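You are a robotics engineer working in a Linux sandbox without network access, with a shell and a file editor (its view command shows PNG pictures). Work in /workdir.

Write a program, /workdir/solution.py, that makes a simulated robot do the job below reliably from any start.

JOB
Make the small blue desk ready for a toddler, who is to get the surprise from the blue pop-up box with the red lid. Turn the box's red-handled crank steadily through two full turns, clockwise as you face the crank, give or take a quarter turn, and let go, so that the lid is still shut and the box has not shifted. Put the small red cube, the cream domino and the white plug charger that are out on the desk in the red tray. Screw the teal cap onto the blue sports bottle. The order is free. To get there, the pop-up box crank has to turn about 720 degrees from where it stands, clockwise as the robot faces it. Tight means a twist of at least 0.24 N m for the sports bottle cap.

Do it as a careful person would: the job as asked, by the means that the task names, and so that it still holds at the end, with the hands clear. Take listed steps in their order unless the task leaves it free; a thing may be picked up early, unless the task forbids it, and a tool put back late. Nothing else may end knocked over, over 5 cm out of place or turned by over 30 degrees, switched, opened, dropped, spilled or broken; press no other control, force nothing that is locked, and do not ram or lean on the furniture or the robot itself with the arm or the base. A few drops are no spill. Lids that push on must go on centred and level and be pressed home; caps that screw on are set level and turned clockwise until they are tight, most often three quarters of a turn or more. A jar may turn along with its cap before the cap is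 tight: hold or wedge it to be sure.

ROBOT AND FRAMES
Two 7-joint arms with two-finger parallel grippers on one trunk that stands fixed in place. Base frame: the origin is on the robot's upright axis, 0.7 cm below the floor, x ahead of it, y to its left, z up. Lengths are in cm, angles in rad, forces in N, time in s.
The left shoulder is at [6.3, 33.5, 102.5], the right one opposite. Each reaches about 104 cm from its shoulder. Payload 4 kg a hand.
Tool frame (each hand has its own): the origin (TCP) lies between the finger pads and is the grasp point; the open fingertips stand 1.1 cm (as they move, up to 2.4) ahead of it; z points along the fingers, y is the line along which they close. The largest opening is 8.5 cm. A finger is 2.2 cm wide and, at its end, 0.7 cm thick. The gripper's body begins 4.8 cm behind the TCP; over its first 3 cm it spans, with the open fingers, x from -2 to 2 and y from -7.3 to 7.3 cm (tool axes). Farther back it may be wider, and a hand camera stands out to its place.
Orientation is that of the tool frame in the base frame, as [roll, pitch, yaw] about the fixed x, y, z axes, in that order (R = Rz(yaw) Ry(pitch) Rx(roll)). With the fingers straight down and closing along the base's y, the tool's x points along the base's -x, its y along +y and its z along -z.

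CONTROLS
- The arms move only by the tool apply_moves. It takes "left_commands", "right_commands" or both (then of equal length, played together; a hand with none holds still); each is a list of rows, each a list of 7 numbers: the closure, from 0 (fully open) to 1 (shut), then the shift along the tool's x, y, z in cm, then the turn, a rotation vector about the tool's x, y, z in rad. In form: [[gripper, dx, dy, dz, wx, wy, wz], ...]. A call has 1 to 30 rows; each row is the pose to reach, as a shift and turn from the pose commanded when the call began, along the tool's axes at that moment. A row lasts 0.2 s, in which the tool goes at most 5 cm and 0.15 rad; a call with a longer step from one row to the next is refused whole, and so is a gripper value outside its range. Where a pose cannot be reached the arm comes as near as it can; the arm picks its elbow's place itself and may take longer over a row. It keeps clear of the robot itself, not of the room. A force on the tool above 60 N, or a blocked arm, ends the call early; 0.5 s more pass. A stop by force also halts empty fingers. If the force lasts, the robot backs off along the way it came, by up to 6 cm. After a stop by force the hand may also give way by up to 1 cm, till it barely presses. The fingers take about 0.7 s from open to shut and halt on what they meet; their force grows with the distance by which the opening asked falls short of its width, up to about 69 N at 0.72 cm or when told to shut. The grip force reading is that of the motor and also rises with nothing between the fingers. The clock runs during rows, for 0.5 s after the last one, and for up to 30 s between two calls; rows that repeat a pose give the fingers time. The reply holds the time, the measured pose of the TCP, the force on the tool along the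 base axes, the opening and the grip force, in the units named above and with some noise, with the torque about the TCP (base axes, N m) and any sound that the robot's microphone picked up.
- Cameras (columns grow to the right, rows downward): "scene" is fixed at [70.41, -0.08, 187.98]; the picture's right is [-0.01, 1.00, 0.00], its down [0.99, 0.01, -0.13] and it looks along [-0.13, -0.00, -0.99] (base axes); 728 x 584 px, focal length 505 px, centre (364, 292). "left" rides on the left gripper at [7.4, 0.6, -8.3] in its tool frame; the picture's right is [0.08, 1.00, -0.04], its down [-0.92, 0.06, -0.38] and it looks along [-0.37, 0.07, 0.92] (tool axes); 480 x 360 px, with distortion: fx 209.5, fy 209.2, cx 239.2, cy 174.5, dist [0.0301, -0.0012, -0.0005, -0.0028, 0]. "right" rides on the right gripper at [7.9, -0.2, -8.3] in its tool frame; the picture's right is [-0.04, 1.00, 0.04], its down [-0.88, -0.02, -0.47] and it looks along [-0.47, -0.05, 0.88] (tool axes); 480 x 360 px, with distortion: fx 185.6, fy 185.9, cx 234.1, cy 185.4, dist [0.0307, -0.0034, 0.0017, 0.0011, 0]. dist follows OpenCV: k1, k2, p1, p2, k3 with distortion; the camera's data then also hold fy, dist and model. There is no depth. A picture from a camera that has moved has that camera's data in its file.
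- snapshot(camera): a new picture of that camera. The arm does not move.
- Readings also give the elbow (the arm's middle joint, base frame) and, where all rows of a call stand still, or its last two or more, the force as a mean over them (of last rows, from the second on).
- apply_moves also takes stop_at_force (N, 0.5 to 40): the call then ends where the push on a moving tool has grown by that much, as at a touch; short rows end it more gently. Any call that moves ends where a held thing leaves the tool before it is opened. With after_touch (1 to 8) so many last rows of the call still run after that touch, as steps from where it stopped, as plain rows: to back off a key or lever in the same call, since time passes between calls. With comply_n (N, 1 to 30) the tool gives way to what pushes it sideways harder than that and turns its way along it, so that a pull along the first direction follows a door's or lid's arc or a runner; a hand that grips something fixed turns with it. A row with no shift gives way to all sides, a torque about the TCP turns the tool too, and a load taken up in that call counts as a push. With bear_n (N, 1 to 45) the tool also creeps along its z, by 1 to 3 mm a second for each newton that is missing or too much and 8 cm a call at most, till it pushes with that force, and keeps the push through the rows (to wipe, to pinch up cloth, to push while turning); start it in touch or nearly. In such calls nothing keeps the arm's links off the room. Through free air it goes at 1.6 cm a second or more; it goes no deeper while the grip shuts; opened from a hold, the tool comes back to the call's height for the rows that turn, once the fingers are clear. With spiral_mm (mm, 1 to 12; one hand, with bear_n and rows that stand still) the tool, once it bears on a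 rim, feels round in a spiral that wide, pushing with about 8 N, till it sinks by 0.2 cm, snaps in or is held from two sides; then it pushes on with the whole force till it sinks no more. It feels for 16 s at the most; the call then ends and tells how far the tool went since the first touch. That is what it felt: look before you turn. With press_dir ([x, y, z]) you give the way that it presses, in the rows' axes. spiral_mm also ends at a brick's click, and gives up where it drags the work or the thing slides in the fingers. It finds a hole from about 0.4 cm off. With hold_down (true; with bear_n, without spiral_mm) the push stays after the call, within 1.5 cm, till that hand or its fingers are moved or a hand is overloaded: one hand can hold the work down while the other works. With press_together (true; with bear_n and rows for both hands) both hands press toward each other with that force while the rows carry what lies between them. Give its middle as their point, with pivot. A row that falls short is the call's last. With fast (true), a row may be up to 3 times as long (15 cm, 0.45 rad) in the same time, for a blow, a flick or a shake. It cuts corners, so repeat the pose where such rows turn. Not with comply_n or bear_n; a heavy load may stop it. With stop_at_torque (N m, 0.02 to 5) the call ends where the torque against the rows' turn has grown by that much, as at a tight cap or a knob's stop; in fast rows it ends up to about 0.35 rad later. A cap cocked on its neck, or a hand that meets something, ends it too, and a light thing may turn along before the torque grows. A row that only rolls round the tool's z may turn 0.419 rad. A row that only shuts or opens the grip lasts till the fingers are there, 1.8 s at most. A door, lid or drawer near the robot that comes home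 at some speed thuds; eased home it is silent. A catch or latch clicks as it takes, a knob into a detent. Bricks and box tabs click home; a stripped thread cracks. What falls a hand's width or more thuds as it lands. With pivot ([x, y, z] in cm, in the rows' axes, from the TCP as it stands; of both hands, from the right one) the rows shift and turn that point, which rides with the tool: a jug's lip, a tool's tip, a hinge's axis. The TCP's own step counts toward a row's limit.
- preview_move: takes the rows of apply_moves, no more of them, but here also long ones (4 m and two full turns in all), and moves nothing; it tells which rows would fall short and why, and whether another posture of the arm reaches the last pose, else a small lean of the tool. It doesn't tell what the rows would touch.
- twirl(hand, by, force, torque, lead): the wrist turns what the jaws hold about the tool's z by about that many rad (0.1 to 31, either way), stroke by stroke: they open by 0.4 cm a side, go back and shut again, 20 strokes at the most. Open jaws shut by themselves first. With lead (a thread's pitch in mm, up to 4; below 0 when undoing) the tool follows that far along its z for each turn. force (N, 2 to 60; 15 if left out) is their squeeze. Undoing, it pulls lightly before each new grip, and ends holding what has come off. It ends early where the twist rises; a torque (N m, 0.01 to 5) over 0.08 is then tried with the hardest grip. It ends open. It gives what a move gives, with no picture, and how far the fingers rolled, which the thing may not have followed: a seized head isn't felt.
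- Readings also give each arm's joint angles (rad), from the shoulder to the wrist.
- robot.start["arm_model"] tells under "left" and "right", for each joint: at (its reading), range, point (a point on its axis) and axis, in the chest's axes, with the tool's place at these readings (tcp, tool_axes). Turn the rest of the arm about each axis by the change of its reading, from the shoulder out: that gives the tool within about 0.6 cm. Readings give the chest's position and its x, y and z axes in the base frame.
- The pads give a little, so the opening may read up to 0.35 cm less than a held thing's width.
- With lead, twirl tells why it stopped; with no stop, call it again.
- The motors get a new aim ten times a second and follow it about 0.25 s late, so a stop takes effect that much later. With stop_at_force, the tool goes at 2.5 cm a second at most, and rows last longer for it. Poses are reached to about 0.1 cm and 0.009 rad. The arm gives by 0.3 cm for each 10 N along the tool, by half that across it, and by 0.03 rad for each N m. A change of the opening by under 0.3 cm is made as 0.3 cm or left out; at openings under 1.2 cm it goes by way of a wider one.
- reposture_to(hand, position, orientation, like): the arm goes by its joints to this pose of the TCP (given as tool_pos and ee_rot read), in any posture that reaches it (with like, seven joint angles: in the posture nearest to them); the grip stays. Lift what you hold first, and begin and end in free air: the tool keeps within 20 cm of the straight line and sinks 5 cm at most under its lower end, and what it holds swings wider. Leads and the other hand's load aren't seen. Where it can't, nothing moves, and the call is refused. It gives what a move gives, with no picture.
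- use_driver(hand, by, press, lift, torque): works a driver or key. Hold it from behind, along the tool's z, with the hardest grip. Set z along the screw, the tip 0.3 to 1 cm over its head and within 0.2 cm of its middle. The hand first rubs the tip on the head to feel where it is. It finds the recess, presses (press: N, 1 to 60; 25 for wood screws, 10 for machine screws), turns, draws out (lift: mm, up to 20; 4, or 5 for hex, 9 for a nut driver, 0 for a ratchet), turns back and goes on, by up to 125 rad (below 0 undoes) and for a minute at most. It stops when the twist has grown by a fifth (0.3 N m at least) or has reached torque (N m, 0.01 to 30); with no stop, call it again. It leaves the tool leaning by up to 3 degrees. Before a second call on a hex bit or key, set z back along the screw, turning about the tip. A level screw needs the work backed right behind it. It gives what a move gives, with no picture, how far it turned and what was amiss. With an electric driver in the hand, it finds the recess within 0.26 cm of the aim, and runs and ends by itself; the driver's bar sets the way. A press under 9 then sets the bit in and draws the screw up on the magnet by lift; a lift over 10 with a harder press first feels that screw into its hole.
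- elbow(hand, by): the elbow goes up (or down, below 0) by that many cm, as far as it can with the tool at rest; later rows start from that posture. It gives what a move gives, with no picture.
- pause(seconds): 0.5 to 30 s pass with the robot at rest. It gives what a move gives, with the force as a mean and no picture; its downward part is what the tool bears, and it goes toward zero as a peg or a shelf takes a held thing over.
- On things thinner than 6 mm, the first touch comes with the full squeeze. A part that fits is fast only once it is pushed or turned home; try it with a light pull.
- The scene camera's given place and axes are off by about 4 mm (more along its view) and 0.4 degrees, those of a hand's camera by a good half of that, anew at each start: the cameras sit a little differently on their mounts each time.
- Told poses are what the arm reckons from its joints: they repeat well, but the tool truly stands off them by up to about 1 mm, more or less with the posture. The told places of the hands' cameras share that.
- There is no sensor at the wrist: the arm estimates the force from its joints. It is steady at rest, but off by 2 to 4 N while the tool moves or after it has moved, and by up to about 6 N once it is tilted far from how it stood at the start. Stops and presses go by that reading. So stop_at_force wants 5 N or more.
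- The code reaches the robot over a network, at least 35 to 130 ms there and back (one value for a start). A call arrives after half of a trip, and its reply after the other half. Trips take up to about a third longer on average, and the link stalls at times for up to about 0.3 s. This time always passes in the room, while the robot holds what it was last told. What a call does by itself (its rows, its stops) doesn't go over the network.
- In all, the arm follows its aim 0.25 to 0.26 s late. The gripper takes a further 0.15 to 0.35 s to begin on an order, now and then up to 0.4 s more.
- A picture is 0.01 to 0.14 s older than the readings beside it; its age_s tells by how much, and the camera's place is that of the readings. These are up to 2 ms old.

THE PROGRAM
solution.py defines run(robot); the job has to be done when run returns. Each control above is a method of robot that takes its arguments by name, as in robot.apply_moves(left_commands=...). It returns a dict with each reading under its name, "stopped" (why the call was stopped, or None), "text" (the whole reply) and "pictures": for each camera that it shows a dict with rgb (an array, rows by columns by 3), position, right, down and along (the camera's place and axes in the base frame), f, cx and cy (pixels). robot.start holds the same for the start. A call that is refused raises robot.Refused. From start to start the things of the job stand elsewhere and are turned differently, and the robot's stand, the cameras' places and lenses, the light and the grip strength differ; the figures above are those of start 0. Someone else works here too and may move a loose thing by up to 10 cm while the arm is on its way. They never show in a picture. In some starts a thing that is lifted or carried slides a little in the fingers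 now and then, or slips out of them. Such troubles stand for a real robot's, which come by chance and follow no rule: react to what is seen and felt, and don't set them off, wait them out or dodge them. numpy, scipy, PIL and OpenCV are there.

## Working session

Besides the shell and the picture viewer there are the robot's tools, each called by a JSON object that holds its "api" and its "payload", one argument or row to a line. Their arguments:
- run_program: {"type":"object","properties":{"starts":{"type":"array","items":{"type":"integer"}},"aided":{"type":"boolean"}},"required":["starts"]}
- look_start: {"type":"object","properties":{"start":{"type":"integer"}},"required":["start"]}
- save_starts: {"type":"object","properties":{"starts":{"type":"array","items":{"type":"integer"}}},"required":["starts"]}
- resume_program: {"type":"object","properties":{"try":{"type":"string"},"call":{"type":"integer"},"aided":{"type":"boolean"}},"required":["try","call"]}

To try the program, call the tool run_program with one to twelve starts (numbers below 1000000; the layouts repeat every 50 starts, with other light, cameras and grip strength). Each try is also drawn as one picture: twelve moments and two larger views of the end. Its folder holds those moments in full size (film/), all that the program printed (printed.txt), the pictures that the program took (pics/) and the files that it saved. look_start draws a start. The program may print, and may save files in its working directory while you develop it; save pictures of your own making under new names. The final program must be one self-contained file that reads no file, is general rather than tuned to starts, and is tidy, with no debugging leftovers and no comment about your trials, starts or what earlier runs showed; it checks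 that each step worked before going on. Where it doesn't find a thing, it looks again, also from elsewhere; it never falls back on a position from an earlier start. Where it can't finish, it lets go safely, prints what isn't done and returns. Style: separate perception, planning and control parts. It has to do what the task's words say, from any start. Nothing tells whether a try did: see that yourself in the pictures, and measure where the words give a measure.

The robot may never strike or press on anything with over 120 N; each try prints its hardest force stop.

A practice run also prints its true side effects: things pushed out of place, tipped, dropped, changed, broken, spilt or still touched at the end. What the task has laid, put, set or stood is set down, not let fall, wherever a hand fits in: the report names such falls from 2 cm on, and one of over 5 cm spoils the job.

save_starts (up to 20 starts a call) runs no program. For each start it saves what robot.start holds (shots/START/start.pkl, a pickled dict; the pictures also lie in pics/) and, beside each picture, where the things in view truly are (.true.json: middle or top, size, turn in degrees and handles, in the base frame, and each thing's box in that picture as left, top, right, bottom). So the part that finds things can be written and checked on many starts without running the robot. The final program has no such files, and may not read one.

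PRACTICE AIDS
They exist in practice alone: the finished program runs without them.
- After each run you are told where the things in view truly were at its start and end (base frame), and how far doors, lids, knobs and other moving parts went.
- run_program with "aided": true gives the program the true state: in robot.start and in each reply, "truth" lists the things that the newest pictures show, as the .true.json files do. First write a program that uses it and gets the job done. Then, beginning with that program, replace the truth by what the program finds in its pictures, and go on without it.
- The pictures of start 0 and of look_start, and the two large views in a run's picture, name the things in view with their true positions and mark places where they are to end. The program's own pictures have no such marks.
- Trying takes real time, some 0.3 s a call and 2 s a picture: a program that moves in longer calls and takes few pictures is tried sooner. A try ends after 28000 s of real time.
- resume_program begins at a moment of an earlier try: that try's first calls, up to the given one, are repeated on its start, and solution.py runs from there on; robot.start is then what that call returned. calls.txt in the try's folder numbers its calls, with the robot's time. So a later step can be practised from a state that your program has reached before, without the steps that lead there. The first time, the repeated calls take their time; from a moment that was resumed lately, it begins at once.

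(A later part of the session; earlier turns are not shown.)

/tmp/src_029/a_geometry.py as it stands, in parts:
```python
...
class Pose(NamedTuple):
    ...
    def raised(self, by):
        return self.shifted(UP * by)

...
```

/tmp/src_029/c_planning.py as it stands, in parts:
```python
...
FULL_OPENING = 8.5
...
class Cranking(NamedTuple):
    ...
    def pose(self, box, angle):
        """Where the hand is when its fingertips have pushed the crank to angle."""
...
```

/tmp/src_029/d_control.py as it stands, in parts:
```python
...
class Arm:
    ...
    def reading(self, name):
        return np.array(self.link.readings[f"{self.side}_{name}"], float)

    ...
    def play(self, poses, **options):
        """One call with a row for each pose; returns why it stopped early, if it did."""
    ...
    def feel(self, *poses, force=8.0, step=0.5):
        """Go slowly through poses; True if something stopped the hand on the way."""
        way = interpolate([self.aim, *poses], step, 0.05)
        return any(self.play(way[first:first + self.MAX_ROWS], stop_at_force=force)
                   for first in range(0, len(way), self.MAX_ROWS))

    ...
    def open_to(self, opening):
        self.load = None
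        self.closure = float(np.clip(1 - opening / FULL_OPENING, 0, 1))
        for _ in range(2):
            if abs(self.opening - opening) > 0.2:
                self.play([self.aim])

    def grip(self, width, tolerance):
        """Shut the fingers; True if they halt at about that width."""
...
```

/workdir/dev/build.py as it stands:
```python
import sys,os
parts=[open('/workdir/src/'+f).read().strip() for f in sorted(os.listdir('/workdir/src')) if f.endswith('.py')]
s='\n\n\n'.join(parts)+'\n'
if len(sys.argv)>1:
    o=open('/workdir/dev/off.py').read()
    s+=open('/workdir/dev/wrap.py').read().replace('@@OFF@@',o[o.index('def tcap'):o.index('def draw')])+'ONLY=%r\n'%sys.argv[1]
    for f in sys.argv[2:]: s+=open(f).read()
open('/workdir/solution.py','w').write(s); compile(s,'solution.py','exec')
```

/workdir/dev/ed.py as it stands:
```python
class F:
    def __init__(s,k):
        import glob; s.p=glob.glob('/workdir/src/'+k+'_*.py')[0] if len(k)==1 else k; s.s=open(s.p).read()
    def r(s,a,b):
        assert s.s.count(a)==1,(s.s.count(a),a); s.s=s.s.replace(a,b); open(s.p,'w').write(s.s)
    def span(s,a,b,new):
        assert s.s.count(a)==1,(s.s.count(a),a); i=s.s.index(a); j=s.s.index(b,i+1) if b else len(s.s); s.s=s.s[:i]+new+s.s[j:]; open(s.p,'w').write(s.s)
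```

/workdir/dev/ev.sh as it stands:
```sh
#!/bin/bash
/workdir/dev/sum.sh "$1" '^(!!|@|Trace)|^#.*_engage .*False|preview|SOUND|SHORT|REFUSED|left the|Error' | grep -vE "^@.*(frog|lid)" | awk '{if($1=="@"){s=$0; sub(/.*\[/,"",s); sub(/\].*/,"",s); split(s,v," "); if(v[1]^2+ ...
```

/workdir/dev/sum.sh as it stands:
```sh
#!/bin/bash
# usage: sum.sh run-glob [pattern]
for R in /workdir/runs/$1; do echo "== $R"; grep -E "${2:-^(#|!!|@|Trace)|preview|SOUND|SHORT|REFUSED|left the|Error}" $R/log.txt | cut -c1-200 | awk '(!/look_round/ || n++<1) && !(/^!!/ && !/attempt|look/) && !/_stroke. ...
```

{"api": "run_program", "payload": {
  "starts": [20,21,24],
  "aided": true
}}

```text
start 20: the program ran to its end; ended at 329 s after 205 calls; force stops 0; side effects: none; picture: runs/030_start20/film.png
truly, at the start (base frame, cm): pop-up box crank middle [52.2, -20.3, 77.4], turned to 0.0 degrees (shut 0.0, open 360.0); cube block middle [73.9, -27.3, 69.6], turned 69.0 degrees; domino tray middle [62.8, 3.4, 69.3], turned 65.0 degrees; domino middle [56.4, -7.5, 68.6], turned 74.0 degrees; domino tray top [62.8, 3.4, 68.6], turned 65.0 degrees; plug charger middle [64.4, 17.6, 69.3], turned -111.0 degrees; sports bottle middle [74.6, -36.0, 80.2], turned -164.0 degrees; pop-up box lid middle [60.7, -20.1, 80.9], turned to 0.5 degrees (shut 0.0, open 115.0); pop-up box middle [60.7, -20.3, 74.4], turned 180.0 degrees; sports bottle cap middle [57.8, -39.5, 70.7], turned -90.0 degrees
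truly, at the end (base frame, cm): pop-up box crank middle [52.2, -20.3, 77.4], turned to 0.0 degrees (shut 0.0, open 360.0); cube block middle [73.9, -27.3, 69.6], turned 69.0 degrees; domino tray middle [62.8, 3.4, 69.3], turned 65.0 degrees; domino middle [56.4, -7.5, 68.6], turned 74.0 degrees; domino tray top [62.8, 3.4, 68.6], turned 65.0 degrees; plug charger middle [64.4, 17.6, 69.3], turned -111.0 degrees; sports bottle middle [74.5, -35.9, 80.2], turned -165.0 degrees; sports bottle cap middle [74.7, -36.0, 92.9], turned -42.0 degrees
truly, parts that move: pop-up box crank turns from 0 (shut) to 360 (open) degrees: 0 at the start, 0 to 0 on the way, 0 at the end; pop-up box lid turns from 0 (shut) to 115 (open) degrees: 0.5 at the start, 0.1 to 0.5 on the way, 0.1 at the end; small desk drawer slides from 0 (shut) to 284 (open) mm: 0 at the start, 0 to 0 on the way, 0 at the end
Not done: putting the domino in the tray; putting the charger in the tray; putting the cube in the tray; turning the crank twice (it has turned 0 degrees).

start 21: the program ran to its end; ended at 285 s after 181 calls; force stops 1, the hardest at 60 N; side effects: none; picture: runs/030_start21/film.png
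truly, at the start (base frame, cm): pop-up box crank middle [53.4, -17.5, 79.2], turned to 0.0 degrees (shut 0.0, open 360.0); cube block middle [75.6, -5.5, 71.2], turned 100.0 degrees; domino tray middle [59.3, 4.9, 70.9], turned 68.0 degrees; domino middle [74.0, 7.5, 70.1], turned -160.0 degrees; domino tray top [59.3, 4.9, 70.1], turned 68.0 degrees; plug charger middle [63.3, 20.8, 70.9], turned 98.0 degrees; sports bottle middle [86.0, -28.6, 81.9], turned -131.0 degrees; pop-up box lid middle [62.2, -17.5, 82.8], turned to 0.5 degrees (shut 0.0, open 115.0)
truly, at the end (base frame, cm): pop-up box crank middle [53.4, -17.5, 79.2], turned to 0.0 degrees (shut 0.0, open 360.0); cube block middle [75.6, -5.5, 71.2], turned 100.0 degrees; domino tray middle [59.3, 4.9, 70.9], turned 68.0 degrees; domino middle [74.0, 7.5, 70.1], turned -160.0 degrees; domino tray top [59.3, 4.9, 70.1], turned 68.0 degrees; plug charger middle [63.3, 20.8, 70.9], turned 98.0 degrees; sports bottle middle [86.0, -28.6, 81.9], turned -127.0 degrees
truly, parts that move: pop-up box crank turns from 0 (shut) to 360 (open) degrees: 0 at the start, 0 to 0 on the way, 0 at the end; pop-up box lid turns from 0 (shut) to 115 (open) degrees: 0.5 at the start, 0 to 0.5 on the way, 0 at the end; small desk drawer slides from 0 (shut) to 293 (open) mm: 0 at the start, 0 to 0 on the way, 0 at the end
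Not done: putting the domino in the tray; putting the charger in the tray; putting the cube in the tray; turning the crank twice (it has turned -7 degrees).

start 24: the program ran to its end; ended at 328 s after 190 calls; force stops 0; side effects: none; picture: runs/030_start24/film.png
truly, at the start (base frame, cm): pop-up box crank middle [47.4, 5.4, 80.5], turned to 0.0 degrees (shut 0.0, open 360.0); cube block middle [70.0, -3.2, 72.3], turned -2.0 degrees; domino tray middle [57.3, 22.7, 72.0], turned 144.0 degrees; domino middle [49.6, 36.7, 71.2], turned 168.0 degrees; domino tray top [57.3, 22.7, 71.2], turned 144.0 degrees; plug charger middle [55.4, 40.8, 72.0], turned -3.0 degrees; sports bottle middle [89.0, -13.9, 82.8], turned -119.0 degrees; pop-up box lid middle [56.4, 5.5, 84.1], turned to 0.5 degrees (shut 0.0, open 115.0); sports bottle cap middle [53.2, -14.9, 73.3], turned -90.0 degrees; pop-up box middle [56.4, 5.3, 77.3], turned 180.0 degrees
truly, at the end (base frame, cm): pop-up box crank middle [47.4, 5.4, 80.5], turned to 0.0 degrees (shut 0.0, open 360.0); cube block middle [70.0, -3.2, 72.3], turned -2.0 degrees; domino tray middle [57.3, 22.7, 72.0], turned 144.0 degrees; domino middle [49.6, 36.7, 71.2], turned 168.0 degrees; domino tray top [57.3, 22.7, 71.2], turned 144.0 degrees; plug charger middle [55.4, 40.8, 72.0], turned -3.0 degrees; sports bottle middle [89.2, -13.9, 82.8], turned -121.0 degrees
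truly, parts that move: pop-up box crank turns from 0 (shut) to 360 (open) degrees: 0 at the start, 0 to 0 on the way, 0 at the end; pop-up box lid turns from 0 (shut) to 115 (open) degrees: 0.5 at the start, 0 to 0.5 on the way, 0 at the end; small desk drawer slides from 0 (shut) to 300 (open) mm: 0 at the start, 0 to 0 on the way, 0 at the end
Not done: putting the domino in the tray; putting the charger in the tray; putting the cube in the tray; turning the crank twice (it has turned 0 degrees).
```

```bash
cd /workdir && grep -h "_aim_cap .*true\|^#.*_engage\|^!!" runs/030_*/log.txt | cut -c1-220
```

```text
# 60 _aim_cap 0.3s bot -0.2 -0.0 -0.2 true [-1.31  0.04  2.28] miss [-0.11 -0.04 -0.2 ] tilt 0
# 69 _engage 0.1s True cap [83.6, -17.1, 93.2] y-167.0 t1 z90.7 bot [84.0, -17.1, 80.3] y-164.0 t1 z68.2
# 54 _aim_cap 0.3s bot -0.1 0.1 -0.3 true [-1.4  -0.01  2.28] miss [-0.11  0.06 -0.29] tilt 0
# 63 _engage 0.1s True cap [84.6, -15.3, 95.2] y-170.0 t1 z92.6 bot [84.9, -15.2, 82.0] y-132.0 t1 z69.9
# 53 _aim_cap 0.3s bot -0.2 -0.2 -0.1 true [-1.92 -0.26  2.25] miss [-0.2   0.1  -0.56] tilt 0
# 61 _engage 0.1s True cap [82.6, -10.6, 95.8] y-99.0 t0 z93.3 bot [82.7, -10.4, 82.8] y-120.0 t0 z70.8
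```

```bash
cd /workdir && grep -n "STOP" runs/030_start21/log.txt | cut -c1-250; cat src/d_control.py
```

```text
65:    60 R feel<_engage t 104.1 [84.61, -15.71, 95.1] F [-1.9, -1.0, -2.7] Tz -0.09 0.24 w 6.25 41.2  STOP in row 10 (left hand): the force on the tool passed its limit 
67:    62 R feel<_resists_pull<_engage t 109.6 [84.25, -15.41, 96.1] F [-1.9, -3.0, 0.5] Tz 0.1 0.06 w 6.25 41.2  STOP in row 7 (right hand): F by as muc
# =============================================================================
# Control: moving an arm and feeling what happens
# =============================================================================

class Setback(Exception):
    """A step didn't work out; the job looks again and decides what to do."""


class OutOfReach(Setback):
    """The arm couldn't follow its rows."""


class Link:
    """The robot together with its latest readings."""

    def __init__(self, robot):
        self.robot = robot
        self.readings = robot.start

    def act(self, control, **arguments):
        """Run a control that gives readings; return why it stopped early, if it did."""
        try:
            self.readings = getattr(self.robot, control)(**arguments)
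        except self.robot.Refused as refusal:
            raise Setback(f"the robot refused {control}: {refusal}") from None
        return self.readings["stopped"]

    def picture(self, camera):
        return self.robot.snapshot(camera=camera)["pictures"][camera]


class Arm:
    """One arm. Its aim is the pose last commanded, which differs from its pose while it presses."""
    MAX_ROWS = 30
    STIFFNESS = 9.0

    def __init__(self, link, side):
        self.link, self.side = link, side
        self.closure = 0.0
        self.load = self.taken_at = None
        self.aim = self.pose

    def reading(self, name):
        return np.array(self.link.readings[f"{self.side}_{name}"], float)

    @property
    def pose(self):
        return Pose(self.reading("tool_pos"), Rotation.from_euler("xyz", self.reading("ee_rot")).as_matrix())

    @property
    def opening(self):
        return float(self.reading("gripper_width"))

    @property
    def is_gripping(self):
        return self.closure == 1.0 and self.opening > 0.3

    @property
    def hand(self):
        """The hand's shape in tool axes, with what it holds."""
        return hand_balls(self.opening) if self.load is None else self.load

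    def balls(self):
        """Hand and forearm as they stand."""
        forearm = Balls(np.linspace(wrist_of(self.pose), self.reading("elbow"), 7), np.full(7, 5.5))
        return Balls(self.pose.to_base(self.hand.centres), self.hand.radii).joined(forearm)

    def _rows(self, poses):
        start, rows, before = self.aim, [], np.zeros(3)
        for pose in poses:
            turn = start.turn_to(pose)
            if np.linalg.norm(turn - before) > np.pi:
                turn *= 1 - 2 * np.pi / np.linalg.norm(turn)
            before = turn
            rows.append([self.closure, *start.to_tool(pose.p).tolist(), *turn.tolist()])
        return {f"{self.side}_commands": rows}

    def can_follow(self, poses):
        """Whether the arm reaches all these poses in turn, from its present posture."""
        way = interpolate([self.aim, *poses], 100.0, 0.8)[:self.MAX_ROWS]
        try:
            return "fall short" not in self.link.robot.preview_move(**self._rows(way))["text"]
        except self.link.robot.Refused:
            return False

    def play(self, poses, **options):
        """One call with a row for each pose; returns why it stopped early, if it did."""
        stopped = self.link.act("apply_moves", **self._rows(poses), **options)
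        self.aim = self.pose if stopped else poses[-1]
        if self.load is not None and (not self.is_gripping or "left the tool" in (stopped or "")):
            self.load = None
            raise Setback(f"the {self.side} hand lost what it held")
        return stopped

    def move(self, *poses, step=3.5, turn=0.12):
        """Go through poses in free air."""
        way = interpolate([self.aim, *poses], step, turn)
        for first in range(0, len(way), self.MAX_ROWS):
            stopped = self.play(way[first:first + self.MAX_ROWS])
            if stopped or np.linalg.norm(self.pose.p - self.aim.p) > 2.0:
                self.aim = self.pose
                if stopped:
                    raise Setback(f"the {self.side} hand was {stopped}")
                raise OutOfReach(f"the {self.side} hand fell short of its aim")
        self.aim = self.pose

    def settle(self, pose, step=2.0):
        """Go to pose and take out what is left of the error."""
        for _ in range(3):
            self.move(pose, step=step)
            if np.linalg.norm(self.pose.p - pose.p) < 0.1 and np.linalg.norm(self.pose.turn_to(pose)) < 0.012:
                break

    def feel(self, *poses, force=8.0, step=0.5):
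        """Go slowly through poses; True if something stopped the hand on the way."""
        way = interpolate([self.aim, *poses], step, 0.05)
        return any(self.play(way[first:first + self.MAX_ROWS], stop_at_force=force)
                   for first in range(0, len(way), self.MAX_ROWS))

    @contextmanager
    def pressing_down(self, force):
        """Push down on what the hand touches for as long as the block lasts."""
        down = (self.aim.axes.T @ -UP).tolist()
        self.play([self.aim] * 8, bear_n=force, press_dir=down, hold_down=True)
        try:
            yield
        finally:
            self.play([self.aim.raised(force / self.STIFFNESS)] * 2)
            self.aim = self.pose

    def open_to(self, opening):
        self.load = None
        self.closure = float(np.clip(1 - opening / FULL_OPENING, 0, 1))
        for _ in range(2):
            if abs(self.opening - opening) > 0.2:
                self.play([self.aim])

    def grip(self, width, tolerance):
        """Shut the fingers; True if they halt at about that width."""
        self.closure = 1.0
        for _ in range(2):
            self.play([self.aim])
            if self.reading("grasp_force") > 20:
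                break
        return abs(self.opening - width) < tolerance

    def carry(self, solid):
        """From now on the gripped solid counts as part of the hand."""
        self.load, self.taken_at = loaded_hand(self.opening, self.pose, solid), self.pose

    def is_twisted(self):
        """Whether the arm has wound itself away from its plain posture."""
        joints, plain = self.reading("joint angles"), posture(self.side, self.pose)
        return np.abs(joints - plain).max() > 0.6

    def raise_elbow(self):
        """Bring a sunken elbow back up, where the plans expect it."""
        if np.linalg.norm(self.reading("elbow") - elbow_of(self.side, self.pose)) > 9:
            with suppress(Setback):
                self.link.act("elbow", hand=self.side, by=30)
            self.aim = self.pose

    def reposture(self, pose):
        """Go to a pose in free air by the joints, ending in the plain posture, if there is a way."""
        if not self._try_reposture(pose) and self._try_reposture(straight_wrist_pose(self.side)):
            self._try_reposture(pose)
        self.aim = self.pose

    def _try_reposture(self, pose):
        try:
            self.link.act("reposture_to", hand=self.side, position=pose.p.tolist(),
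                          orientation=Rotation.from_matrix(pose.axes).as_euler("xyz").tolist(),
                          like=posture(self.side, pose).tolist())
        except Setback:
            return False
        return True


def twist_between(arm, holder):
    """The torque with which one hand turns clockwise, seen from above, against the other."""
    return float(arm.reading("ft_torque")[2] - holder.reading("ft_torque")[2]) / 2
```

```bash
cd /workdir && sed -n 38,72p runs/030_start21/log.txt | cut -c1-190; grep -c "passed its limit" runs/02[3-9]_*/log.txt | grep -v ":0"; sed -n 58,64p runs/030_start21/calls.txt | cut -c1-200
```

```text
    32 L move<_try_travel<travel<reach_round_bottle t 65.5 [79.52, -8.1, 81.79] F [-1.4, 1.1, -0.6] Tz 0.02 0.21 w 8.51 0.0 J 0.2 1.4 -0.2 1.2 0.9 -1.0 -0.3 E 109 
    33 snap left view<reach_round_bottle<reach_round_bottle<_
    34 L move<reach_round_bottle<reach_round_bottle<_ t 67.0 [81.12, -10.15, 82.34] F [-1.7, -0.4, -0.3] Tz 0.01 0.22 w 8.51 0.0  
    35 snap left view<reach_round_bottle<reach_round_bottle<_
    36 L move<reach_round_bottle<reach_round_bottle<_ t 69.6 [84.93, -15.48, 82.52] F [-0.4, -0.4, -0.4] Tz 0.01 0.23 w 8.51 0.0  
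# 36 reach_round az -56 tilt 86 1 bot 0.1 -0.3 0.2
    37 L grip<_holding_bottle<__enter__<enter_context t 71.5 [84.88, -15.5, 82.45] F [0.1, -0.5, 0.0] Tz 0.01 0.14 w 6.71 41.5  
    38 L pressing_down<__enter__<_holding_bottle<__en t 73.6 [85.04, -15.57, 82.45] F [-3.0, -0.7, 12.6] Tz 0.0 0.3 w 6.71 41.7  
    39 R _try_reposture<reposture<travel<_pick_cap t 77.2 [62.02, -18.48, 111.92] F [-1.2, -0.9, 0.0] Tz -0.08 0.2 w 8.51 0.1 J -0.1 0.6 0.0 1.1 -0.8 1.5 1.7 E 137 
    41 R move<_try_travel<travel<_pick_cap t 80.2 [58.23, -40.64, 78.79] F [-0.3, -0.3, 0.0] Tz 0.06 0.31 w 8.51 0.1 J -0.5 1.1 0.0 1.3 -0.8 1.3 2.5 E 122 
    42 snap right view<_pick_cap<_holding_cap<__enter__
    43 R move<settle<_pick_cap t 81.0 [58.49, -41.08, 78.83] F [-2.1, 0.4, 0.2] Tz -0.22 0.41 w 8.51 0.0  
    44 R feel<_pick_cap t 84.6 [58.76, -37.61, 72.32] F [-1.0, -0.1, 1.0] Tz -0.01 0.19 w 8.51 0.0  
    45 R grip<_pick_cap<_holding_cap t 86.4 [58.74, -37.59, 72.41] F [-2.2, -0.9, -1.0] Tz -0.16 0.01 w 6.25 42.0  
# 45 _pick_cap 0.1s cap -0.1 -0.3 -4 az 86 tilt 45
    46 R move<_holding_cap<__enter__<enter_context t 87.9 [58.78, -37.65, 76.46] F [-0.6, -0.2, -1.6] Tz -0.25 0.21 w 6.25 41.2  
    48 R move<_try_travel<travel<_holding_cap t 91.4 [72.08, -21.74, 97.64] F [-1.8, -0.9, 0.3] Tz -0.04 0.35 w 6.25 41.1 J -0.0 0.6 0.1 1.6 -1.1 0.7 1.6 E 137 
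    50 R move<_try_travel<travel<_aim_cap t 93.0 [72.23, -21.54, 97.71] F [-1.8, -1.3, -0.7] Tz 0.03 0.2 w 6.25 41.8 J -0.0 0.6 0.1 1.5 -1.1 0.7 1.6 E 136 
    51 snap right view<_aim_cap<_set_cap
    53 R move<_try_travel<travel<_aim_cap t 94.4 [77.77, -27.43, 97.6] F [-1.6, -1.5, 0.2] Tz -0.02 0.13 w 6.25 41.2 J -0.1 0.7 0.1 1.3 -1.0 0.9 1.5 E 133 
    54 snap right view<_aim_cap<_set_cap
# 54 _aim_cap 0.3s bot -0.1 0.1 -0.3 true [-1.4  -0.01  2.28] miss [-0.11  0.06 -0.29] tilt 0
    55 R move<_engage t 97.2 [84.47, -15.66, 97.83] F [-1.8, -0.5, 0.5] Tz -0.08 0.08 w 6.25 41.7  
    56 R move<settle<_engage t 97.9 [84.49, -15.84, 97.36] F [-1.6, -0.2, 0.4] Tz 0.03 0.15 w 6.25 41.1  
    57 R move<settle<_engage t 98.7 [84.45, -15.51, 97.27] F [-2.3, 0.3, 0.9] Tz -0.25 0.1 w 6.25 41.6  
    58 R move<settle<_engage t 99.4 [84.46, -15.75, 97.31] F [-1.7, 0.1, -1.0] Tz -0.18 0.03 w 6.25 42.0  
    59 R feel<_engage t 101.6 [84.39, -15.69, 95.42] F [-1.5, -0.7, -0.1] Tz 0.15 0.05 w 6.25 41.4  
    60 R feel<_engage t 104.1 [84.61, -15.71, 95.1] F [-1.9, -1.0, -2.7] Tz -0.09 0.24 w 6.25 41.2  STOP in row 10 (left hand): the force on the tool passed its limit 
    61 R _engage<_set_cap t 107.3 [84.31, -15.42, 95.21] F [0.3, -3.1, -0.5] Tz -0.13 0.23 w 6.25 41.9  
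    62 R feel<_resists_pull<_engage t 109.6 [84.25, -15.41, 96.1] F [-1.9, -3.0, 0.5] Tz 0.1 0.06 w 6.25 41.2  STOP in row 7 (right hand): F by as muc
    63 R move<_resists_pull<_engage t 111.2 [84.24, -15.34, 95.18] F [-1.3, -2.5, 0.6] Tz 0.1 0.4 w 6.25 41.8  
# 63 _engage 0.1s True cap [84.6, -15.3, 95.2] y-170.0 t1 z92.6 bot [84.9, -15.2, 82.0] y-132.0 t1 z69.9
    64 R open_to<_set_cap t 113.2 [84.22, -15.33, 95.27] F [-2.4, -0.3, 0.9] Tz -0.04 0.35 w 8.51 0.2  
    65 R move<_set_cap t 115.3 [77.35, -16.23, 96.17] F [-0.9, -0.3, 1.0] Tz 0.04 0.3 w 8.51 0.1  
    67 R move<_try_travel<travel<_screw t 118.8 [82.8, -21.95, 93.52] F [-2.4, -0.9, 1.1] Tz -0.17 0.12 w 8.51 0.1 J -0.4 1.5 -0.9 0.6 -0.5 1.2 1.8 E 106 
58 99.4 s apply_moves
59 101.6 s apply_moves
60 104.1 s apply_moves
61 107.3 s apply_moves
62 109.6 s apply_moves
63 111.2 s apply_moves
64 113.2 s apply_moves
```

```bash
cd /workdir && grep -E " L (pressing|open_to|grip)|^#.*_stroke|^@" runs/030_start21/log.txt | cut -c1-170; cat runs/030_start21/printed.txt | head; grep -h -E " L (pressing|grip)" runs/030_start20/log.txt | cut -c1-170
```

```text
    37 L grip<_holding_bottle<__enter__<enter_context t 71.5 [84.88, -15.5, 82.45] F [0.1, -0.5, 0.0] Tz 0.01 0.14 w 6.71 41.5  
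    38 L pressing_down<__enter__<_holding_bottle<__en t 73.6 [85.04, -15.57, 82.45] F [-3.0, -0.7, 12.6] Tz 0.0 0.3 w 6.71 41.7  
# 78 _stroke 0.0s 40 False rel 282 cap [84.6, -15.3, 95.9] y150.0 t1 z93.3 bot [85.0, -15.4, 82.8] y-132.0 t1 z70.6
# 89 _stroke 0.0s 40 False rel 243 cap [84.7, -15.1, 95.7] y111.0 t1 z93.1 bot [85.0, -15.4, 82.7] y-132.0 t1 z70.5
# 100 _stroke 0.0s 40 False rel 203 cap [84.9, -15.2, 95.7] y71.0 t1 z93.2 bot [85.0, -15.4, 82.7] y-132.0 t1 z70.5
# 111 _stroke 0.0s 40 False rel 164 cap [85.1, -15.3, 95.7] y32.0 t1 z93.1 bot [85.0, -15.4, 82.7] y-132.0 t1 z70.5
# 122 _stroke 0.0s 40 False rel 123 cap [85.1, -15.4, 95.7] y-9.0 t1 z93.1 bot [85.0, -15.4, 82.8] y-132.0 t1 z70.6
# 134 _stroke 0.0s 40 True rel 87 cap [85.0, -15.5, 95.6] y-45.0 t1 z93.0 bot [85.0, -15.4, 82.7] y-132.0 t1 z70.6
# 139 _stroke 0.0s 5 True rel 87 cap [85.0, -15.5, 95.6] y-46.0 t1 z93.0 bot [84.9, -15.4, 82.7] y-133.0 t1 z70.5
    142 L pressing_down<__exit__<_holding_bottle<__exi t 220.9 [85.23, -15.78, 84.96] F [-2.0, -1.4, -3.4] Tz -0.11 0.46 w 6.71 41.1  
@ 143 sports bottle moved [ 0.6 -0.1 -2.7] tilt 0
@ 143 sports bottle cap moved [ 0.9 -0.2 -2.6] tilt 0
    143 L open_to<_holding_bottle<__exit__<__exit__ t 222.8 [85.14, -15.77, 84.64] F [-0.7, -1.7, 0.0] Tz -0.1 0.41 w 8.51 0.0  
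Not done: putting the domino in the tray; putting the charger in the tray; putting the cube in the tray; turning the crank twice (it has turned -7 degrees).
    43 L grip<_holding_bottle<__enter__<enter_context t 77.5 [83.94, -17.23, 80.88] F [-2.0, 2.1, 1.0] Tz -0.14 0.07 w 6.63 83.7  
    44 L pressing_down<__enter__<_holding_bottle<__en t 79.7 [84.15, -17.36, 80.89] F [-3.6, 2.2, 11.1] Tz -0.16 0.07 w 6.63 84.3  
    161 L pressing_down<__exit__<_holding_bottle<__exi t 256.5 [83.98, -17.24, 80.84] F [-1.1, 2.3, 2.4] Tz -0.02 -0.22 w 6.63 83.6  
```

```bash
cd /workdir && python3 - <<'E'
exec(open('/workdir/dev/ed.py').read()); e=F('d')
e.r('''    @contextmanager
    def pressing_down(self, force):
        """Push down on what the hand touches for as long as the block lasts."""
''','''    def lower_to(self, height):
        """Sink to that height, or until what the hand holds stands on something."""
        if self.pose.p[2] > height + 0.2:
            self.feel(self.pose.raised(height - self.pose.p[2]), step=0.25)

    @contextmanager
    def pressing_down(self, force):
        """Push down on what the hand touches for as long as the block lasts; an overload ends the push sooner."""
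''')
e.r('''            self.play([self.aim.raised(force / self.STIFFNESS)] * 2)
''','''            push = np.clip(self.reading("wrist_force")[2], 0, force)
            self.play([self.aim.raised(push / self.STIFFNESS)] * 2)
''')
e=F('e')
e.r('''        arm.feel(arm.pose.raised(arm.taken_at.p[2] - arm.pose.p[2]))
''','''        arm.lower_to(arm.taken_at.p[2])
''')
e.r('''                arm.feel(arm.pose.raised(height - arm.pose.p[2]), step=0.2)
''','''                arm.lower_to(height)
''')
e.r('''plan.place, 0)))
            try:
                if not holder.grip(''','''plan.place, 0)))
            height = holder.pose.p[2]
            try:
                if not holder.grip(''')
e.r('''                holder.open_to(FULL_OPENING)
''','''                holder.lower_to(height)
                holder.open_to(FULL_OPENING)
''')
E
python3 dev/build.py dhucw
```

```text
(no output)
```

{"api": "run_program", "payload": {
  "starts": [28,29,30,31,32,33,34,35,36,37]
}}

```text
start 28: the program ran to its end; ended at 620 s after 349 calls; force stops 0; side effects: none; picture: runs/031_start28/film.png
truly, at the start (base frame, cm): pop-up box crank middle [55.9, 4.3, 76.6], turned to 0.0 degrees (shut 0.0, open 360.0); cube block middle [79.3, 9.4, 68.7], turned 150.0 degrees; domino tray middle [58.7, 24.3, 68.5], turned -75.0 degrees; domino middle [68.8, 22.4, 67.8], turned -118.0 degrees; domino tray top [58.7, 24.3, 67.8], turned -75.0 degrees; plug charger middle [57.4, 37.3, 68.5], turned 73.0 degrees; sports bottle middle [83.8, -13.0, 79.2], turned -41.0 degrees; pop-up box lid middle [64.5, 4.3, 80.1], turned to 0.5 degrees (shut 0.0, open 115.0)
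truly, at the end (base frame, cm): pop-up box crank middle [55.9, 4.2, 76.6], turned to 720.3 degrees (shut 0.0, open 360.0); cube block middle [58.5, 24.2, 69.1], turned 105.0 degrees; domino tray middle [58.7, 24.2, 68.5], turned -75.0 degrees; domino middle [57.5, 28.2, 68.1], turned -165.0 degrees; domino tray top [58.7, 24.2, 67.8], turned -75.0 degrees; plug charger middle [60.0, 20.0, 68.8], turned 15.0 degrees; sports bottle middle [83.9, -13.0, 79.2], turned -42.0 degrees
truly, parts that move: pop-up box crank turns from 0 (shut) to 360 (open) degrees: 0 at the start, 0 to 720.3 on the way, 720.3 at the end; pop-up box lid turns from 0 (shut) to 115 (open) degrees: 0.5 at the start, 0 to 0.5 on the way, 0.2 at the end; small desk drawer slides from 0 (shut) to 285 (open) mm: 0 at the start, 0 to 0 on the way, 0 at the end; pop-up box frog slides from 0 (shut) to 95 (open) mm: 1.2 at the start, 1 to 1.2 on the way, 1 at the end
Setback in putting the charger in the tray: the charger isn't where it was.
The desk is ready.

start 29: the program ran to its end; ended at 447 s after 256 calls; force stops 0; side effects: none; picture: runs/031_start29/film.png
truly, at the start (base frame, cm): pop-up box crank middle [50.0, 2.2, 78.8], turned to 0.0 degrees (shut 0.0, open 360.0); cube block middle [77.4, 9.1, 70.9], turned 51.0 degrees; domino tray middle [61.4, 22.1, 70.6], turned 133.0 degrees; domino middle [67.6, 41.1, 69.8], turned 74.0 degrees; domino tray top [61.4, 22.1, 69.8], turned 133.0 degrees; plug charger middle [54.1, 34.2, 70.6], turned -44.0 degrees; sports bottle middle [76.1, -6.6, 81.2], turned -145.0 degrees; pop-up box lid middle [58.7, 3.2, 82.4], turned to 0.5 degrees (shut 0.0, open 115.0); pop-up box middle [58.7, 3.0, 75.7], turned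 -175.0 degrees; sports bottle cap middle [57.6, -16.8, 71.9], turned -85.0 degrees
truly, at the end (base frame, cm): pop-up box crank middle [50.2, 1.7, 78.7], turned to 732.7 degrees (shut 0.0, open 360.0); cube block middle [61.2, 22.2, 71.2], turned 43.0 degrees; domino tray middle [61.4, 22.1, 70.6], turned 133.0 degrees; domino middle [57.9, 25.8, 70.2], turned 42.0 degrees; domino tray top [61.4, 22.1, 69.8], turned 133.0 degrees; plug charger middle [64.4, 18.7, 71.0], turned 43.0 degrees; sports bottle middle [76.1, -6.7, 81.2], turned -145.0 degrees
truly, parts that move: pop-up box crank turns from 0 (shut) to 360 (open) degrees: 0 at the start, 0 to 732.7 on the way, 732.7 at the end; pop-up box lid turns from 0 (shut) to 115 (open) degrees: 0.5 at the start, 0 to 0.5 on the way, 0 at the end; small desk drawer slides from 0 (shut) to 290 (open) mm: 0 at the start, 0 to 0 on the way, 0 at the end; pop-up box frog slides from 0 (shut) to 97 (open) mm: 1 at the start, 1 to 1 on the way, 1 at the end
The desk is ready.

start 30: the program ran to its end; ended at 634 s after 338 calls; force stops 0; side effects: none; picture: runs/031_start30/film.png
truly, at the start (base frame, cm): pop-up box crank middle [56.5, -0.4, 77.5], turned to 0.0 degrees (shut 0.0, open 360.0); cube block middle [76.1, 1.7, 69.6], turned -93.0 degrees; domino tray middle [62.8, 19.6, 69.3], turned -140.0 degrees; domino middle [75.8, 34.5, 68.5], turned 110.0 degrees; domino tray top [62.8, 19.6, 68.5], turned -140.0 degrees; plug charger middle [78.3, 25.3, 69.3], turned 13.0 degrees; sports bottle middle [92.8, -22.0, 79.8], turned 169.0 degrees; pop-up box lid middle [65.2, -1.1, 81.0], turned to 0.5 degrees (shut 0.0, open 115.0); sports bottle cap middle [60.4, -20.4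, 70.6], turned -96.0 degrees
truly, at the end (base frame, cm): pop-up box crank middle [56.6, -0.7, 77.5], turned to 729.9 degrees (shut 0.0, open 360.0); cube block middle [76.1, 1.7, 69.6], turned -93.0 degrees; domino tray middle [62.8, 19.6, 69.3], turned -140.0 degrees; domino middle [66.2, 22.5, 68.9], turned 130.0 degrees; domino tray top [62.8, 19.6, 68.5], turned -140.0 degrees; plug charger middle [59.4, 16.8, 69.7], turned -50.0 degrees; sports bottle middle [92.6, -21.9, 79.8], turned 168.0 degrees
truly, parts that move: pop-up box crank turns from 0 (shut) to 360 (open) degrees: 0 at the start, 0 to 729.9 on the way, 729.9 at the end; pop-up box lid turns from 0 (shut) to 115 (open) degrees: 0.5 at the start, -0 to 0.5 on the way, 0.2 at the end; small desk drawer slides from 0 (shut) to 289 (open) mm: 0 at the start, 0 to 0 on the way, 0 at the end; pop-up box frog slides from 0 (shut) to 96 (open) mm: 1.2 at the start, 1 to 1.2 on the way, 1 at the end
Setback in putting the cube in the tray: there is no way for the hands to do it.
Setback in putting the cube in the tray: there is no way for the hands to do it.
Setback in putting the cube in the tray: there is no way for the hands to do it.
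Setback in putting the cube in the tray: there is no way for the hands to do it.
Setback in putting the cube in the tray: there is no way for the hands to do it.
Setback in putting the cube in the tray: there is no way for the hands to do it.
Setback in putting the cube in the tray: there is no way for the hands to do it.
Setback in putting the cube in the tray: there is no way for the hands to do it.
Setback in putting the cube in the tray: there is no way for the hands to do it.
Not done: putting the cube in the tray.

start 31: the program ran to its end; ended at 580 s after 318 calls; force stops 0; side effects: none; picture: runs/031_start31/film.png
truly, at the start (base frame, cm): pop-up box crank middle [49.2, -4.6, 87.0], turned to 0.0 degrees (shut 0.0, open 360.0); cube block middle [75.5, -10.7, 78.2], turned -70.0 degrees; domino tray middle [53.9, 15.1, 78.0], turned -88.0 degrees; domino middle [67.0, 22.3, 77.1], turned 145.0 degrees; domino tray top [53.9, 15.1, 77.1], turned -88.0 degrees; plug charger middle [61.5, 37.0, 77.9], turned 115.0 degrees; sports bottle middle [69.1, -22.6, 89.9], turned -15.0 degrees; pop-up box lid middle [58.9, -4.7, 90.9], turned to 0.5 degrees (shut 0.0, open 115.0); pop-up box middle [58.8, -4.9, 83.6], turned 179.0 degrees; sports bottle cap middle [55.1, -26.4, 79.4], turned -91.0 degrees
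truly, at the end (base frame, cm): pop-up box crank middle [49.2, -4.5, 87.0], turned to 716.5 degrees (shut 0.0, open 360.0); cube block middle [54.1, 16.6, 78.7], turned -73.0 degrees; domino tray middle [53.9, 15.1, 78.0], turned -88.0 degrees; domino middle [53.8, 21.3, 77.5], turned -179.0 degrees; domino tray top [53.9, 15.1, 77.1], turned -88.0 degrees; plug charger middle [54.1, 11.8, 78.4], turned -178.0 degrees; sports bottle middle [68.7, -22.6, 89.9], turned -16.0 degrees; sports bottle cap middle [68.6, -22.3, 104.0], turned 118.0 degrees; pop-up box lid middle [58.9, -4.7, 90.9], turned to 0.0 degrees (shut 0.0, open 115.0)
truly, parts that move: pop-up box crank turns from 0 (shut) to 360 (open) degrees: 0 at the start, 0 to 716.6 on the way, 716.5 at the end; pop-up box lid turns from 0 (shut) to 115 (open) degrees: 0.5 at the start, 0 to 0.5 on the way, 0 at the end; small desk drawer slides from 0 (shut) to 321 (open) mm: 0 at the start, 0 to 0 on the way, 0 at the end; pop-up box frog slides from 0 (shut) to 107 (open) mm: 1.1 at the start, 1.1 to 1.1 on the way, 1.1 at the end
Setback in screwing the cap onto the bottle: there is no clear way for the left hand.
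Setback in screwing the cap onto the bottle: there is no clear way for the left hand.
The desk is ready.

start 32: the program ran to its end; ended at 529 s after 308 calls; force stops 0; side effects: none; picture: runs/031_start32/film.png
truly, at the start (base frame, cm): pop-up box crank middle [51.8, -13.0, 76.7], turned to 0.0 degrees (shut 0.0, open 360.0); cube block middle [54.5, -3.0, 68.9], turned 6.0 degrees; domino tray middle [60.1, 13.5, 68.7], turned 0.0 degrees; domino middle [66.4, 22.1, 67.9], turned -48.0 degrees; domino tray top [60.1, 13.5, 67.9], turned 0.0 degrees; plug charger middle [59.9, 26.1, 68.6], turned -18.0 degrees; sports bottle middle [88.6, -22.4, 79.3], turned -122.0 degrees; pop-up box lid middle [60.3, -12.1, 80.2], turned to 0.5 degrees (shut 0.0, open 115.0)
truly, at the end (base frame, cm): pop-up box crank middle [51.9, -13.2, 76.7], turned to 727.6 degrees (shut 0.0, open 360.0); cube block middle [60.1, 13.3, 69.3], turned 75.0 degrees; domino tray middle [60.2, 13.5, 68.7], turned -1.0 degrees; domino middle [55.8, 13.4, 68.2], turned -91.0 degrees; domino tray top [60.2, 13.5, 67.9], turned -1.0 degrees; plug charger middle [64.7, 13.5, 69.0], turned -90.0 degrees; sports bottle middle [88.7, -22.2, 79.3], turned -119.0 degrees
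truly, parts that move: pop-up box crank turns from 0 (shut) to 360 (open) degrees: 0 at the start, 0 to 727.6 on the way, 727.6 at the end; pop-up box lid turns from 0 (shut) to 115 (open) degrees: 0.5 at the start, 0 to 0.5 on the way, 0 at the end; small desk drawer slides from 0 (shut) to 285 (open) mm: 0 at the start, 0 to 0 on the way, 0 at the end; pop-up box frog slides from 0 (shut) to 95 (open) mm: 1 at the start, 1 to 1 on the way, 1 at the end
The desk is ready.

start 33: the program ran to its end; ended at 506 s after 290 calls; force stops 0; side effects: none; picture: runs/031_start33/film.png
truly, at the start (base frame, cm): pop-up box crank middle [53.0, -16.4, 75.2], turned to 0.0 degrees (shut 0.0, open 360.0); cube block middle [89.6, -11.5, 67.5], turned -21.0 degrees; domino tray middle [66.7, -3.4, 67.3], turned -8.0 degrees; domino middle [68.8, 16.1, 66.5], turned -31.0 degrees; domino tray top [66.7, -3.4, 66.5], turned -8.0 degrees; plug charger middle [57.7, 14.7, 67.2], turned -3.0 degrees; sports bottle middle [74.9, -24.7, 77.9], turned 115.0 degrees; pop-up box lid middle [61.4, -17.1, 78.7], turned to 0.5 degrees (shut 0.0, open 115.0); sports bottle cap middle [56.7, -35.8, 68.6], turned -96.0 degrees; pop-up box middle [61.4, -17.3, 72.3], turned 174.0 degrees
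truly, at the end (base frame, cm): pop-up box crank middle [53.0, -16.4, 75.2], turned to 0.0 degrees (shut 0.0, open 360.0); cube block middle [66.9, -3.6, 67.9], turned -24.0 degrees; domino tray middle [66.8, -3.5, 67.3], turned -8.0 degrees; domino middle [62.7, -2.6, 66.9], turned 82.0 degrees; domino tray top [66.8, -3.5, 66.5], turned -8.0 degrees; plug charger middle [70.9, -4.1, 67.6], turned -84.0 degrees; sports bottle middle [74.8, -24.9, 77.9], turned 115.0 degrees
truly, parts that move: pop-up box crank turns from 0 (shut) to 360 (open) degrees: 0 at the start, 0 to 0 on the way, 0 at the end; pop-up box lid turns from 0 (shut) to 115 (open) degrees: 0.5 at the start, 0 to 0.5 on the way, 0 at the end; small desk drawer slides from 0 (shut) to 281 (open) mm: 0 at the start, 0 to 0 on the way, 0 at the end
Setback in turning the crank twice (it has turned 1 degrees): there is no way for the hands to do it.
Setback in turning the crank twice (it has turned 0 degrees): there is no way for the hands to do it.
Setback in turning the crank twice (it has turned 1 degrees): there is no way for the hands to do it.
Setback in turning the crank twice (it has turned 1 degrees): there is no way for the hands to do it.
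Setback in turning the crank twice (it has turned 0 degrees): there is no way for the hands to do it.
Setback in turning the crank twice (it has turned 0 degrees): there is no way for the hands to do it.
Setback in turning the crank twice (it has turned 1 degrees): there is no way for the hands to do it.
Setback in turning the crank twice (it has turned 1 degrees): there is no way for the hands to do it.
Setback in turning the crank twice (it has turned 1 degrees): there is no way for the hands to do it.
Not done: turning the crank twice (it has turned 0 degrees).

start 34: the program ran to its end; ended at 574 s after 313 calls; force stops 0; side effects: none; picture: runs/031_start34/film.png
truly, at the start (base frame, cm): pop-up box crank middle [56.4, -7.7, 78.1], turned to 0.0 degrees (shut 0.0, open 360.0); cube block middle [69.7, 4.7, 70.3], turned 36.0 degrees; domino tray middle [65.9, 15.3, 70.1], turned 176.0 degrees; domino middle [69.5, 25.9, 69.3], turned -87.0 degrees; domino tray top [65.9, 15.3, 69.3], turned 176.0 degrees; plug charger middle [63.5, 31.5, 70.0], turned 19.0 degrees; sports bottle middle [79.0, -10.7, 80.5], turned -86.0 degrees; pop-up box lid middle [64.9, -6.7, 81.6], turned to 0.5 degrees (shut 0.0, open 115.0); pop-up box middle [64.9, -6.9, 75.1], turned -175.0 degrees; sports bottle cap middle [63.9, -26.3, 71.3], turned -85.0 degrees
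truly, at the end (base frame, cm): pop-up box crank middle [56.6, -7.8, 78.1], turned to 725.4 degrees (shut 0.0, open 360.0); cube block middle [65.1, 15.1, 70.7], turned 72.0 degrees; domino tray middle [65.9, 15.3, 70.1], turned 176.0 degrees; domino middle [59.4, 15.7, 69.6], turned -93.0 degrees; domino tray top [65.9, 15.3, 69.3], turned 176.0 degrees; plug charger middle [70.4, 15.0, 70.4], turned -93.0 degrees; sports bottle middle [78.8, -10.6, 80.5], turned -85.0 degrees
truly, parts that move: pop-up box crank turns from 0 (shut) to 360 (open) degrees: 0 at the start, 0 to 725.4 on the way, 725.4 at the end; pop-up box lid turns from 0 (shut) to 115 (open) degrees: 0.5 at the start, 0 to 0.5 on the way, 0 at the end; small desk drawer slides from 0 (shut) to 285 (open) mm: 0 at the start, 0 to 0 on the way, 0 at the end; pop-up box frog slides from 0 (shut) to 95 (open) mm: 1 at the start, 1 to 1 on the way, 1 at the end
The desk is ready.

start 35: the program ran to its end; ended at 496 s after 282 calls; force stops 0; side effects: none; picture: runs/031_start35/film.png
truly, at the start (base frame, cm): pop-up box crank middle [47.8, -13.0, 78.7], turned to 0.0 degrees (shut 0.0, open 360.0); cube block middle [74.0, -0.8, 70.8], turned 36.0 degrees; domino tray middle [59.2, 14.4, 70.5], turned 167.0 degrees; domino middle [62.3, 25.9, 69.8], turned 172.0 degrees; domino tray top [59.2, 14.4, 69.8], turned 167.0 degrees; plug charger middle [57.4, 1.8, 70.5], turned -115.0 degrees; sports bottle middle [85.3, -23.4, 81.2], turned -4.0 degrees; pop-up box lid middle [56.5, -12.8, 82.2], turned to 0.5 degrees (shut 0.0, open 115.0); pop-up box middle [56.5, -13.0, 75.6], turned -180.0 degrees; sports bottle cap middle [53.7, -32.4, 71.9], turned -90.0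 degrees
truly, at the end (base frame, cm): pop-up box crank middle [47.8, -13.0, 78.7], turned to 0.0 degrees (shut 0.0, open 360.0); cube block middle [59.3, 14.5, 71.1], turned -13.0 degrees; domino tray middle [59.2, 14.4, 70.5], turned 167.0 degrees; domino middle [54.8, 15.0, 70.1], turned 76.0 degrees; domino tray top [59.2, 14.4, 69.8], turned 167.0 degrees; plug charger middle [63.6, 13.4, 70.9], turned -103.0 degrees; sports bottle middle [85.5, -23.3, 81.2], turned -4.0 degrees
truly, parts that move: pop-up box crank turns from 0 (shut) to 360 (open) degrees: 0 at the start, 0 to 0 on the way, 0 at the end; pop-up box lid turns from 0 (shut) to 115 (open) degrees: 0.5 at the start, 0.1 to 0.5 on the way, 0.1 at the end; small desk drawer slides from 0 (shut) to 289 (open) mm: 0 at the start, 0 to 0 on the way, 0 at the end
Setback in screwing the cap onto the bottle: the bottle slid in the fingers.
Setback in turning the crank twice (it has turned -0 degrees): there is no way for the hands to do it.
Setback in turning the crank twice (it has turned -0 degrees): there is no way for the hands to do it.
Setback in turning the crank twice (it has turned -0 degrees): there is no way for the hands to do it.
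Setback in turning the crank twice (it has turned -0 degrees): there is no way for the hands to do it.
Setback in turning the crank twice (it has turned -0 degrees): there is no way for the hands to do it.
Setback in turning the crank twice (it has turned -0 degrees): there is no way for the hands to do it.
Setback in turning the crank twice (it has turned -0 degrees): there is no way for the hands to do it.
Setback in turning the crank twice (it has turned 0 degrees): there is no way for the hands to do it.
Setback in turning the crank twice (it has turned -0 degrees): there is no way for the hands to do it.
Not done: turning the crank twice (it has turned -0 degrees).

start 36: the program ran to its end; ended at 540 s after 313 calls; force stops 0; side effects: none; picture: runs/031_start36/film.png
truly, at the start (base frame, cm): pop-up box crank middle [48.4, -24.0, 80.0], turned to 0.0 degrees (shut 0.0, open 360.0); cube block middle [83.0, -17.1, 72.0], turned 96.0 degrees; domino tray middle [56.9, -1.6, 71.8], turned 20.0 degrees; domino middle [55.4, 7.7, 71.0], turned -54.0 degrees; domino tray top [56.9, -1.6, 71.0], turned 20.0 degrees; plug charger middle [52.1, 15.8, 71.7], turned -164.0 degrees; sports bottle middle [63.9, -38.9, 82.7], turned -95.0 degrees; pop-up box lid middle [57.2, -24.1, 83.6], turned to 0.5 degrees (shut 0.0, open 115.0); pop-up box middle [57.2, -24.3, 76.9], turned 178.0 degrees; sports bottle cap middle [53.5, -43.9, 73.1], turned -92.0 degrees
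truly, at the end (base frame, cm): pop-up box crank middle [48.6, -23.9, 80.0], turned to 721.8 degrees (shut 0.0, open 360.0); cube block middle [57.0, -1.7, 72.4], turned 125.0 degrees; domino tray middle [56.9, -1.7, 71.8], turned 20.0 degrees; domino middle [52.7, -3.4, 71.3], turned -71.0 degrees; domino tray top [56.9, -1.7, 71.0], turned 20.0 degrees; plug charger middle [61.2, -0.3, 72.1], turned 110.0 degrees; sports bottle middle [64.0, -38.9, 82.7], turned -94.0 degrees; sports bottle cap middle [64.2, -38.9, 95.6], turned 0.0 degrees; pop-up box lid middle [57.4, -24.1, 83.5], turned to 0.0 degrees (shut 0.0, open 115.0)
truly, parts that move: pop-up box crank turns from 0 (shut) to 360 (open) degrees: 0 at the start, 0 to 721.8 on the way, 721.8 at the end; pop-up box lid turns from 0 (shut) to 115 (open) degrees: 0.5 at the start, 0 to 0.5 on the way, 0 at the end; small desk drawer slides from 0 (shut) to 292 (open) mm: 0 at the start, 0 to 0 on the way, 0 at the end; pop-up box frog slides from 0 (shut) to 97 (open) mm: 1 at the start, 1 to 1 on the way, 1 at the end
The desk is ready.

start 37: the program ran to its end; ended at 527 s after 316 calls; force stops 0; side effects: none; picture: runs/031_start37/film.png
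truly, at the start (base frame, cm): pop-up box crank middle [55.2, -21.4, 87.3], turned to 0.0 degrees (shut 0.0, open 360.0); cube block middle [58.6, -5.0, 78.6], turned 131.0 degrees; domino tray middle [69.7, 2.0, 78.3], turned 82.0 degrees; domino middle [67.5, 20.4, 77.4], turned 78.0 degrees; domino tray top [69.7, 2.0, 77.4], turned 82.0 degrees; plug charger middle [53.9, 10.0, 78.3], turned -126.0 degrees; sports bottle middle [80.5, -40.5, 90.3], turned -129.0 degrees; pop-up box lid middle [64.7, -20.3, 91.2], turned to 0.5 degrees (shut 0.0, open 115.0)
truly, at the end (base frame, cm): pop-up box crank middle [55.3, -21.3, 87.3], turned to 719.8 degrees (shut 0.0, open 360.0); cube block middle [69.8, 2.8, 79.0], turned 158.0 degrees; domino tray middle [69.7, 2.3, 78.3], turned 82.0 degrees; domino middle [70.4, 7.9, 77.9], turned 173.0 degrees; domino tray top [69.7, 2.3, 77.4], turned 82.0 degrees; plug charger middle [68.8, -3.2, 78.7], turned 172.0 degrees; sports bottle middle [80.4, -40.7, 90.3], turned -134.0 degrees; pop-up box lid middle [64.8, -20.2, 91.2], turned to 0.0 degrees (shut 0.0, open 115.0); sports bottle cap middle [80.6, -40.9, 104.4], turned -35.0 degrees
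truly, parts that move: pop-up box crank turns from 0 (shut) to 360 (open) degrees: 0 at the start, 0 to 719.8 on the way, 719.8 at the end; pop-up box lid turns from 0 (shut) to 115 (open) degrees: 0.5 at the start, 0 to 0.5 on the way, 0 at the end; small desk drawer slides from 0 (shut) to 319 (open) mm: 0 at the start, 0 to 0 on the way, 0 at the end; pop-up box frog slides from 0 (shut) to 106 (open) mm: 1.1 at the start, 1.1 to 1.1 on the way, 1.1 at the end
The desk is ready.
```

```bash
cd /workdir && dev/ev.sh '031_*'
```

```text
== /workdir/runs/031_start28
!! 40 attempt the charger isn't where it was
== /workdir/runs/031_start29
== /workdir/runs/031_start30
!! 58 attempt there is no way for the hands to do it
!! 61 attempt there is no way for the hands to do it
!! 64 attempt there is no way for the hands to do it
!! 320 attempt there is no way for the hands to do it
!! 323 attempt there is no way for the hands to do it
!! 326 attempt there is no way for the hands to do it
!! 329 attempt there is no way for the hands to do it
!! 332 attempt there is no way for the hands to do it
!! 335 attempt there is no way for the hands to do it
== /workdir/runs/031_start31
    101 preview left hand would fall short: row 1, 2, 3 (row 1: the arm would meet the robot's body; short by 9.1 cm and 0.0 rad; another posture of t
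!! 111 attempt there is no clear way for the left hand
    128 preview left hand would fall short: row 1, 2, 3 (row 1: the arm would meet the robot's body; short by 7.9 cm and 0.0 rad; another posture of t
!! 139 attempt there is no clear way for the left hand
== /workdir/runs/031_start32
== /workdir/runs/031_start33
!! 263 attempt there is no way for the hands to do it
!! 266 attempt there is no way for the hands to do it
!! 269 attempt there is no way for the hands to do it
!! 272 attempt there is no way for the hands to do it
!! 275 attempt there is no way for the hands to do it
!! 278 attempt there is no way for the hands to do it
!! 281 attempt there is no way for the hands to do it
!! 284 attempt there is no way for the hands to do it
!! 287 attempt there is no way for the hands to do it
== /workdir/runs/031_start34
== /workdir/runs/031_start35
!! 98 attempt the bottle slid in the fingers
!! 255 attempt there is no way for the hands to do it
!! 258 attempt there is no way for the hands to do it
!! 261 attempt there is no way for the hands to do it
!! 264 attempt there is no way for the hands to do it
!! 267 attempt there is no way for the hands to do it
!! 270 attempt there is no way for the hands to do it
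!! 273 attempt there is no way for the hands to do it
!! 276 attempt there is no way for the hands to do it
!! 279 attempt there is no way for the hands to do it
== /workdir/runs/031_start36
== /workdir/runs/031_start37
```

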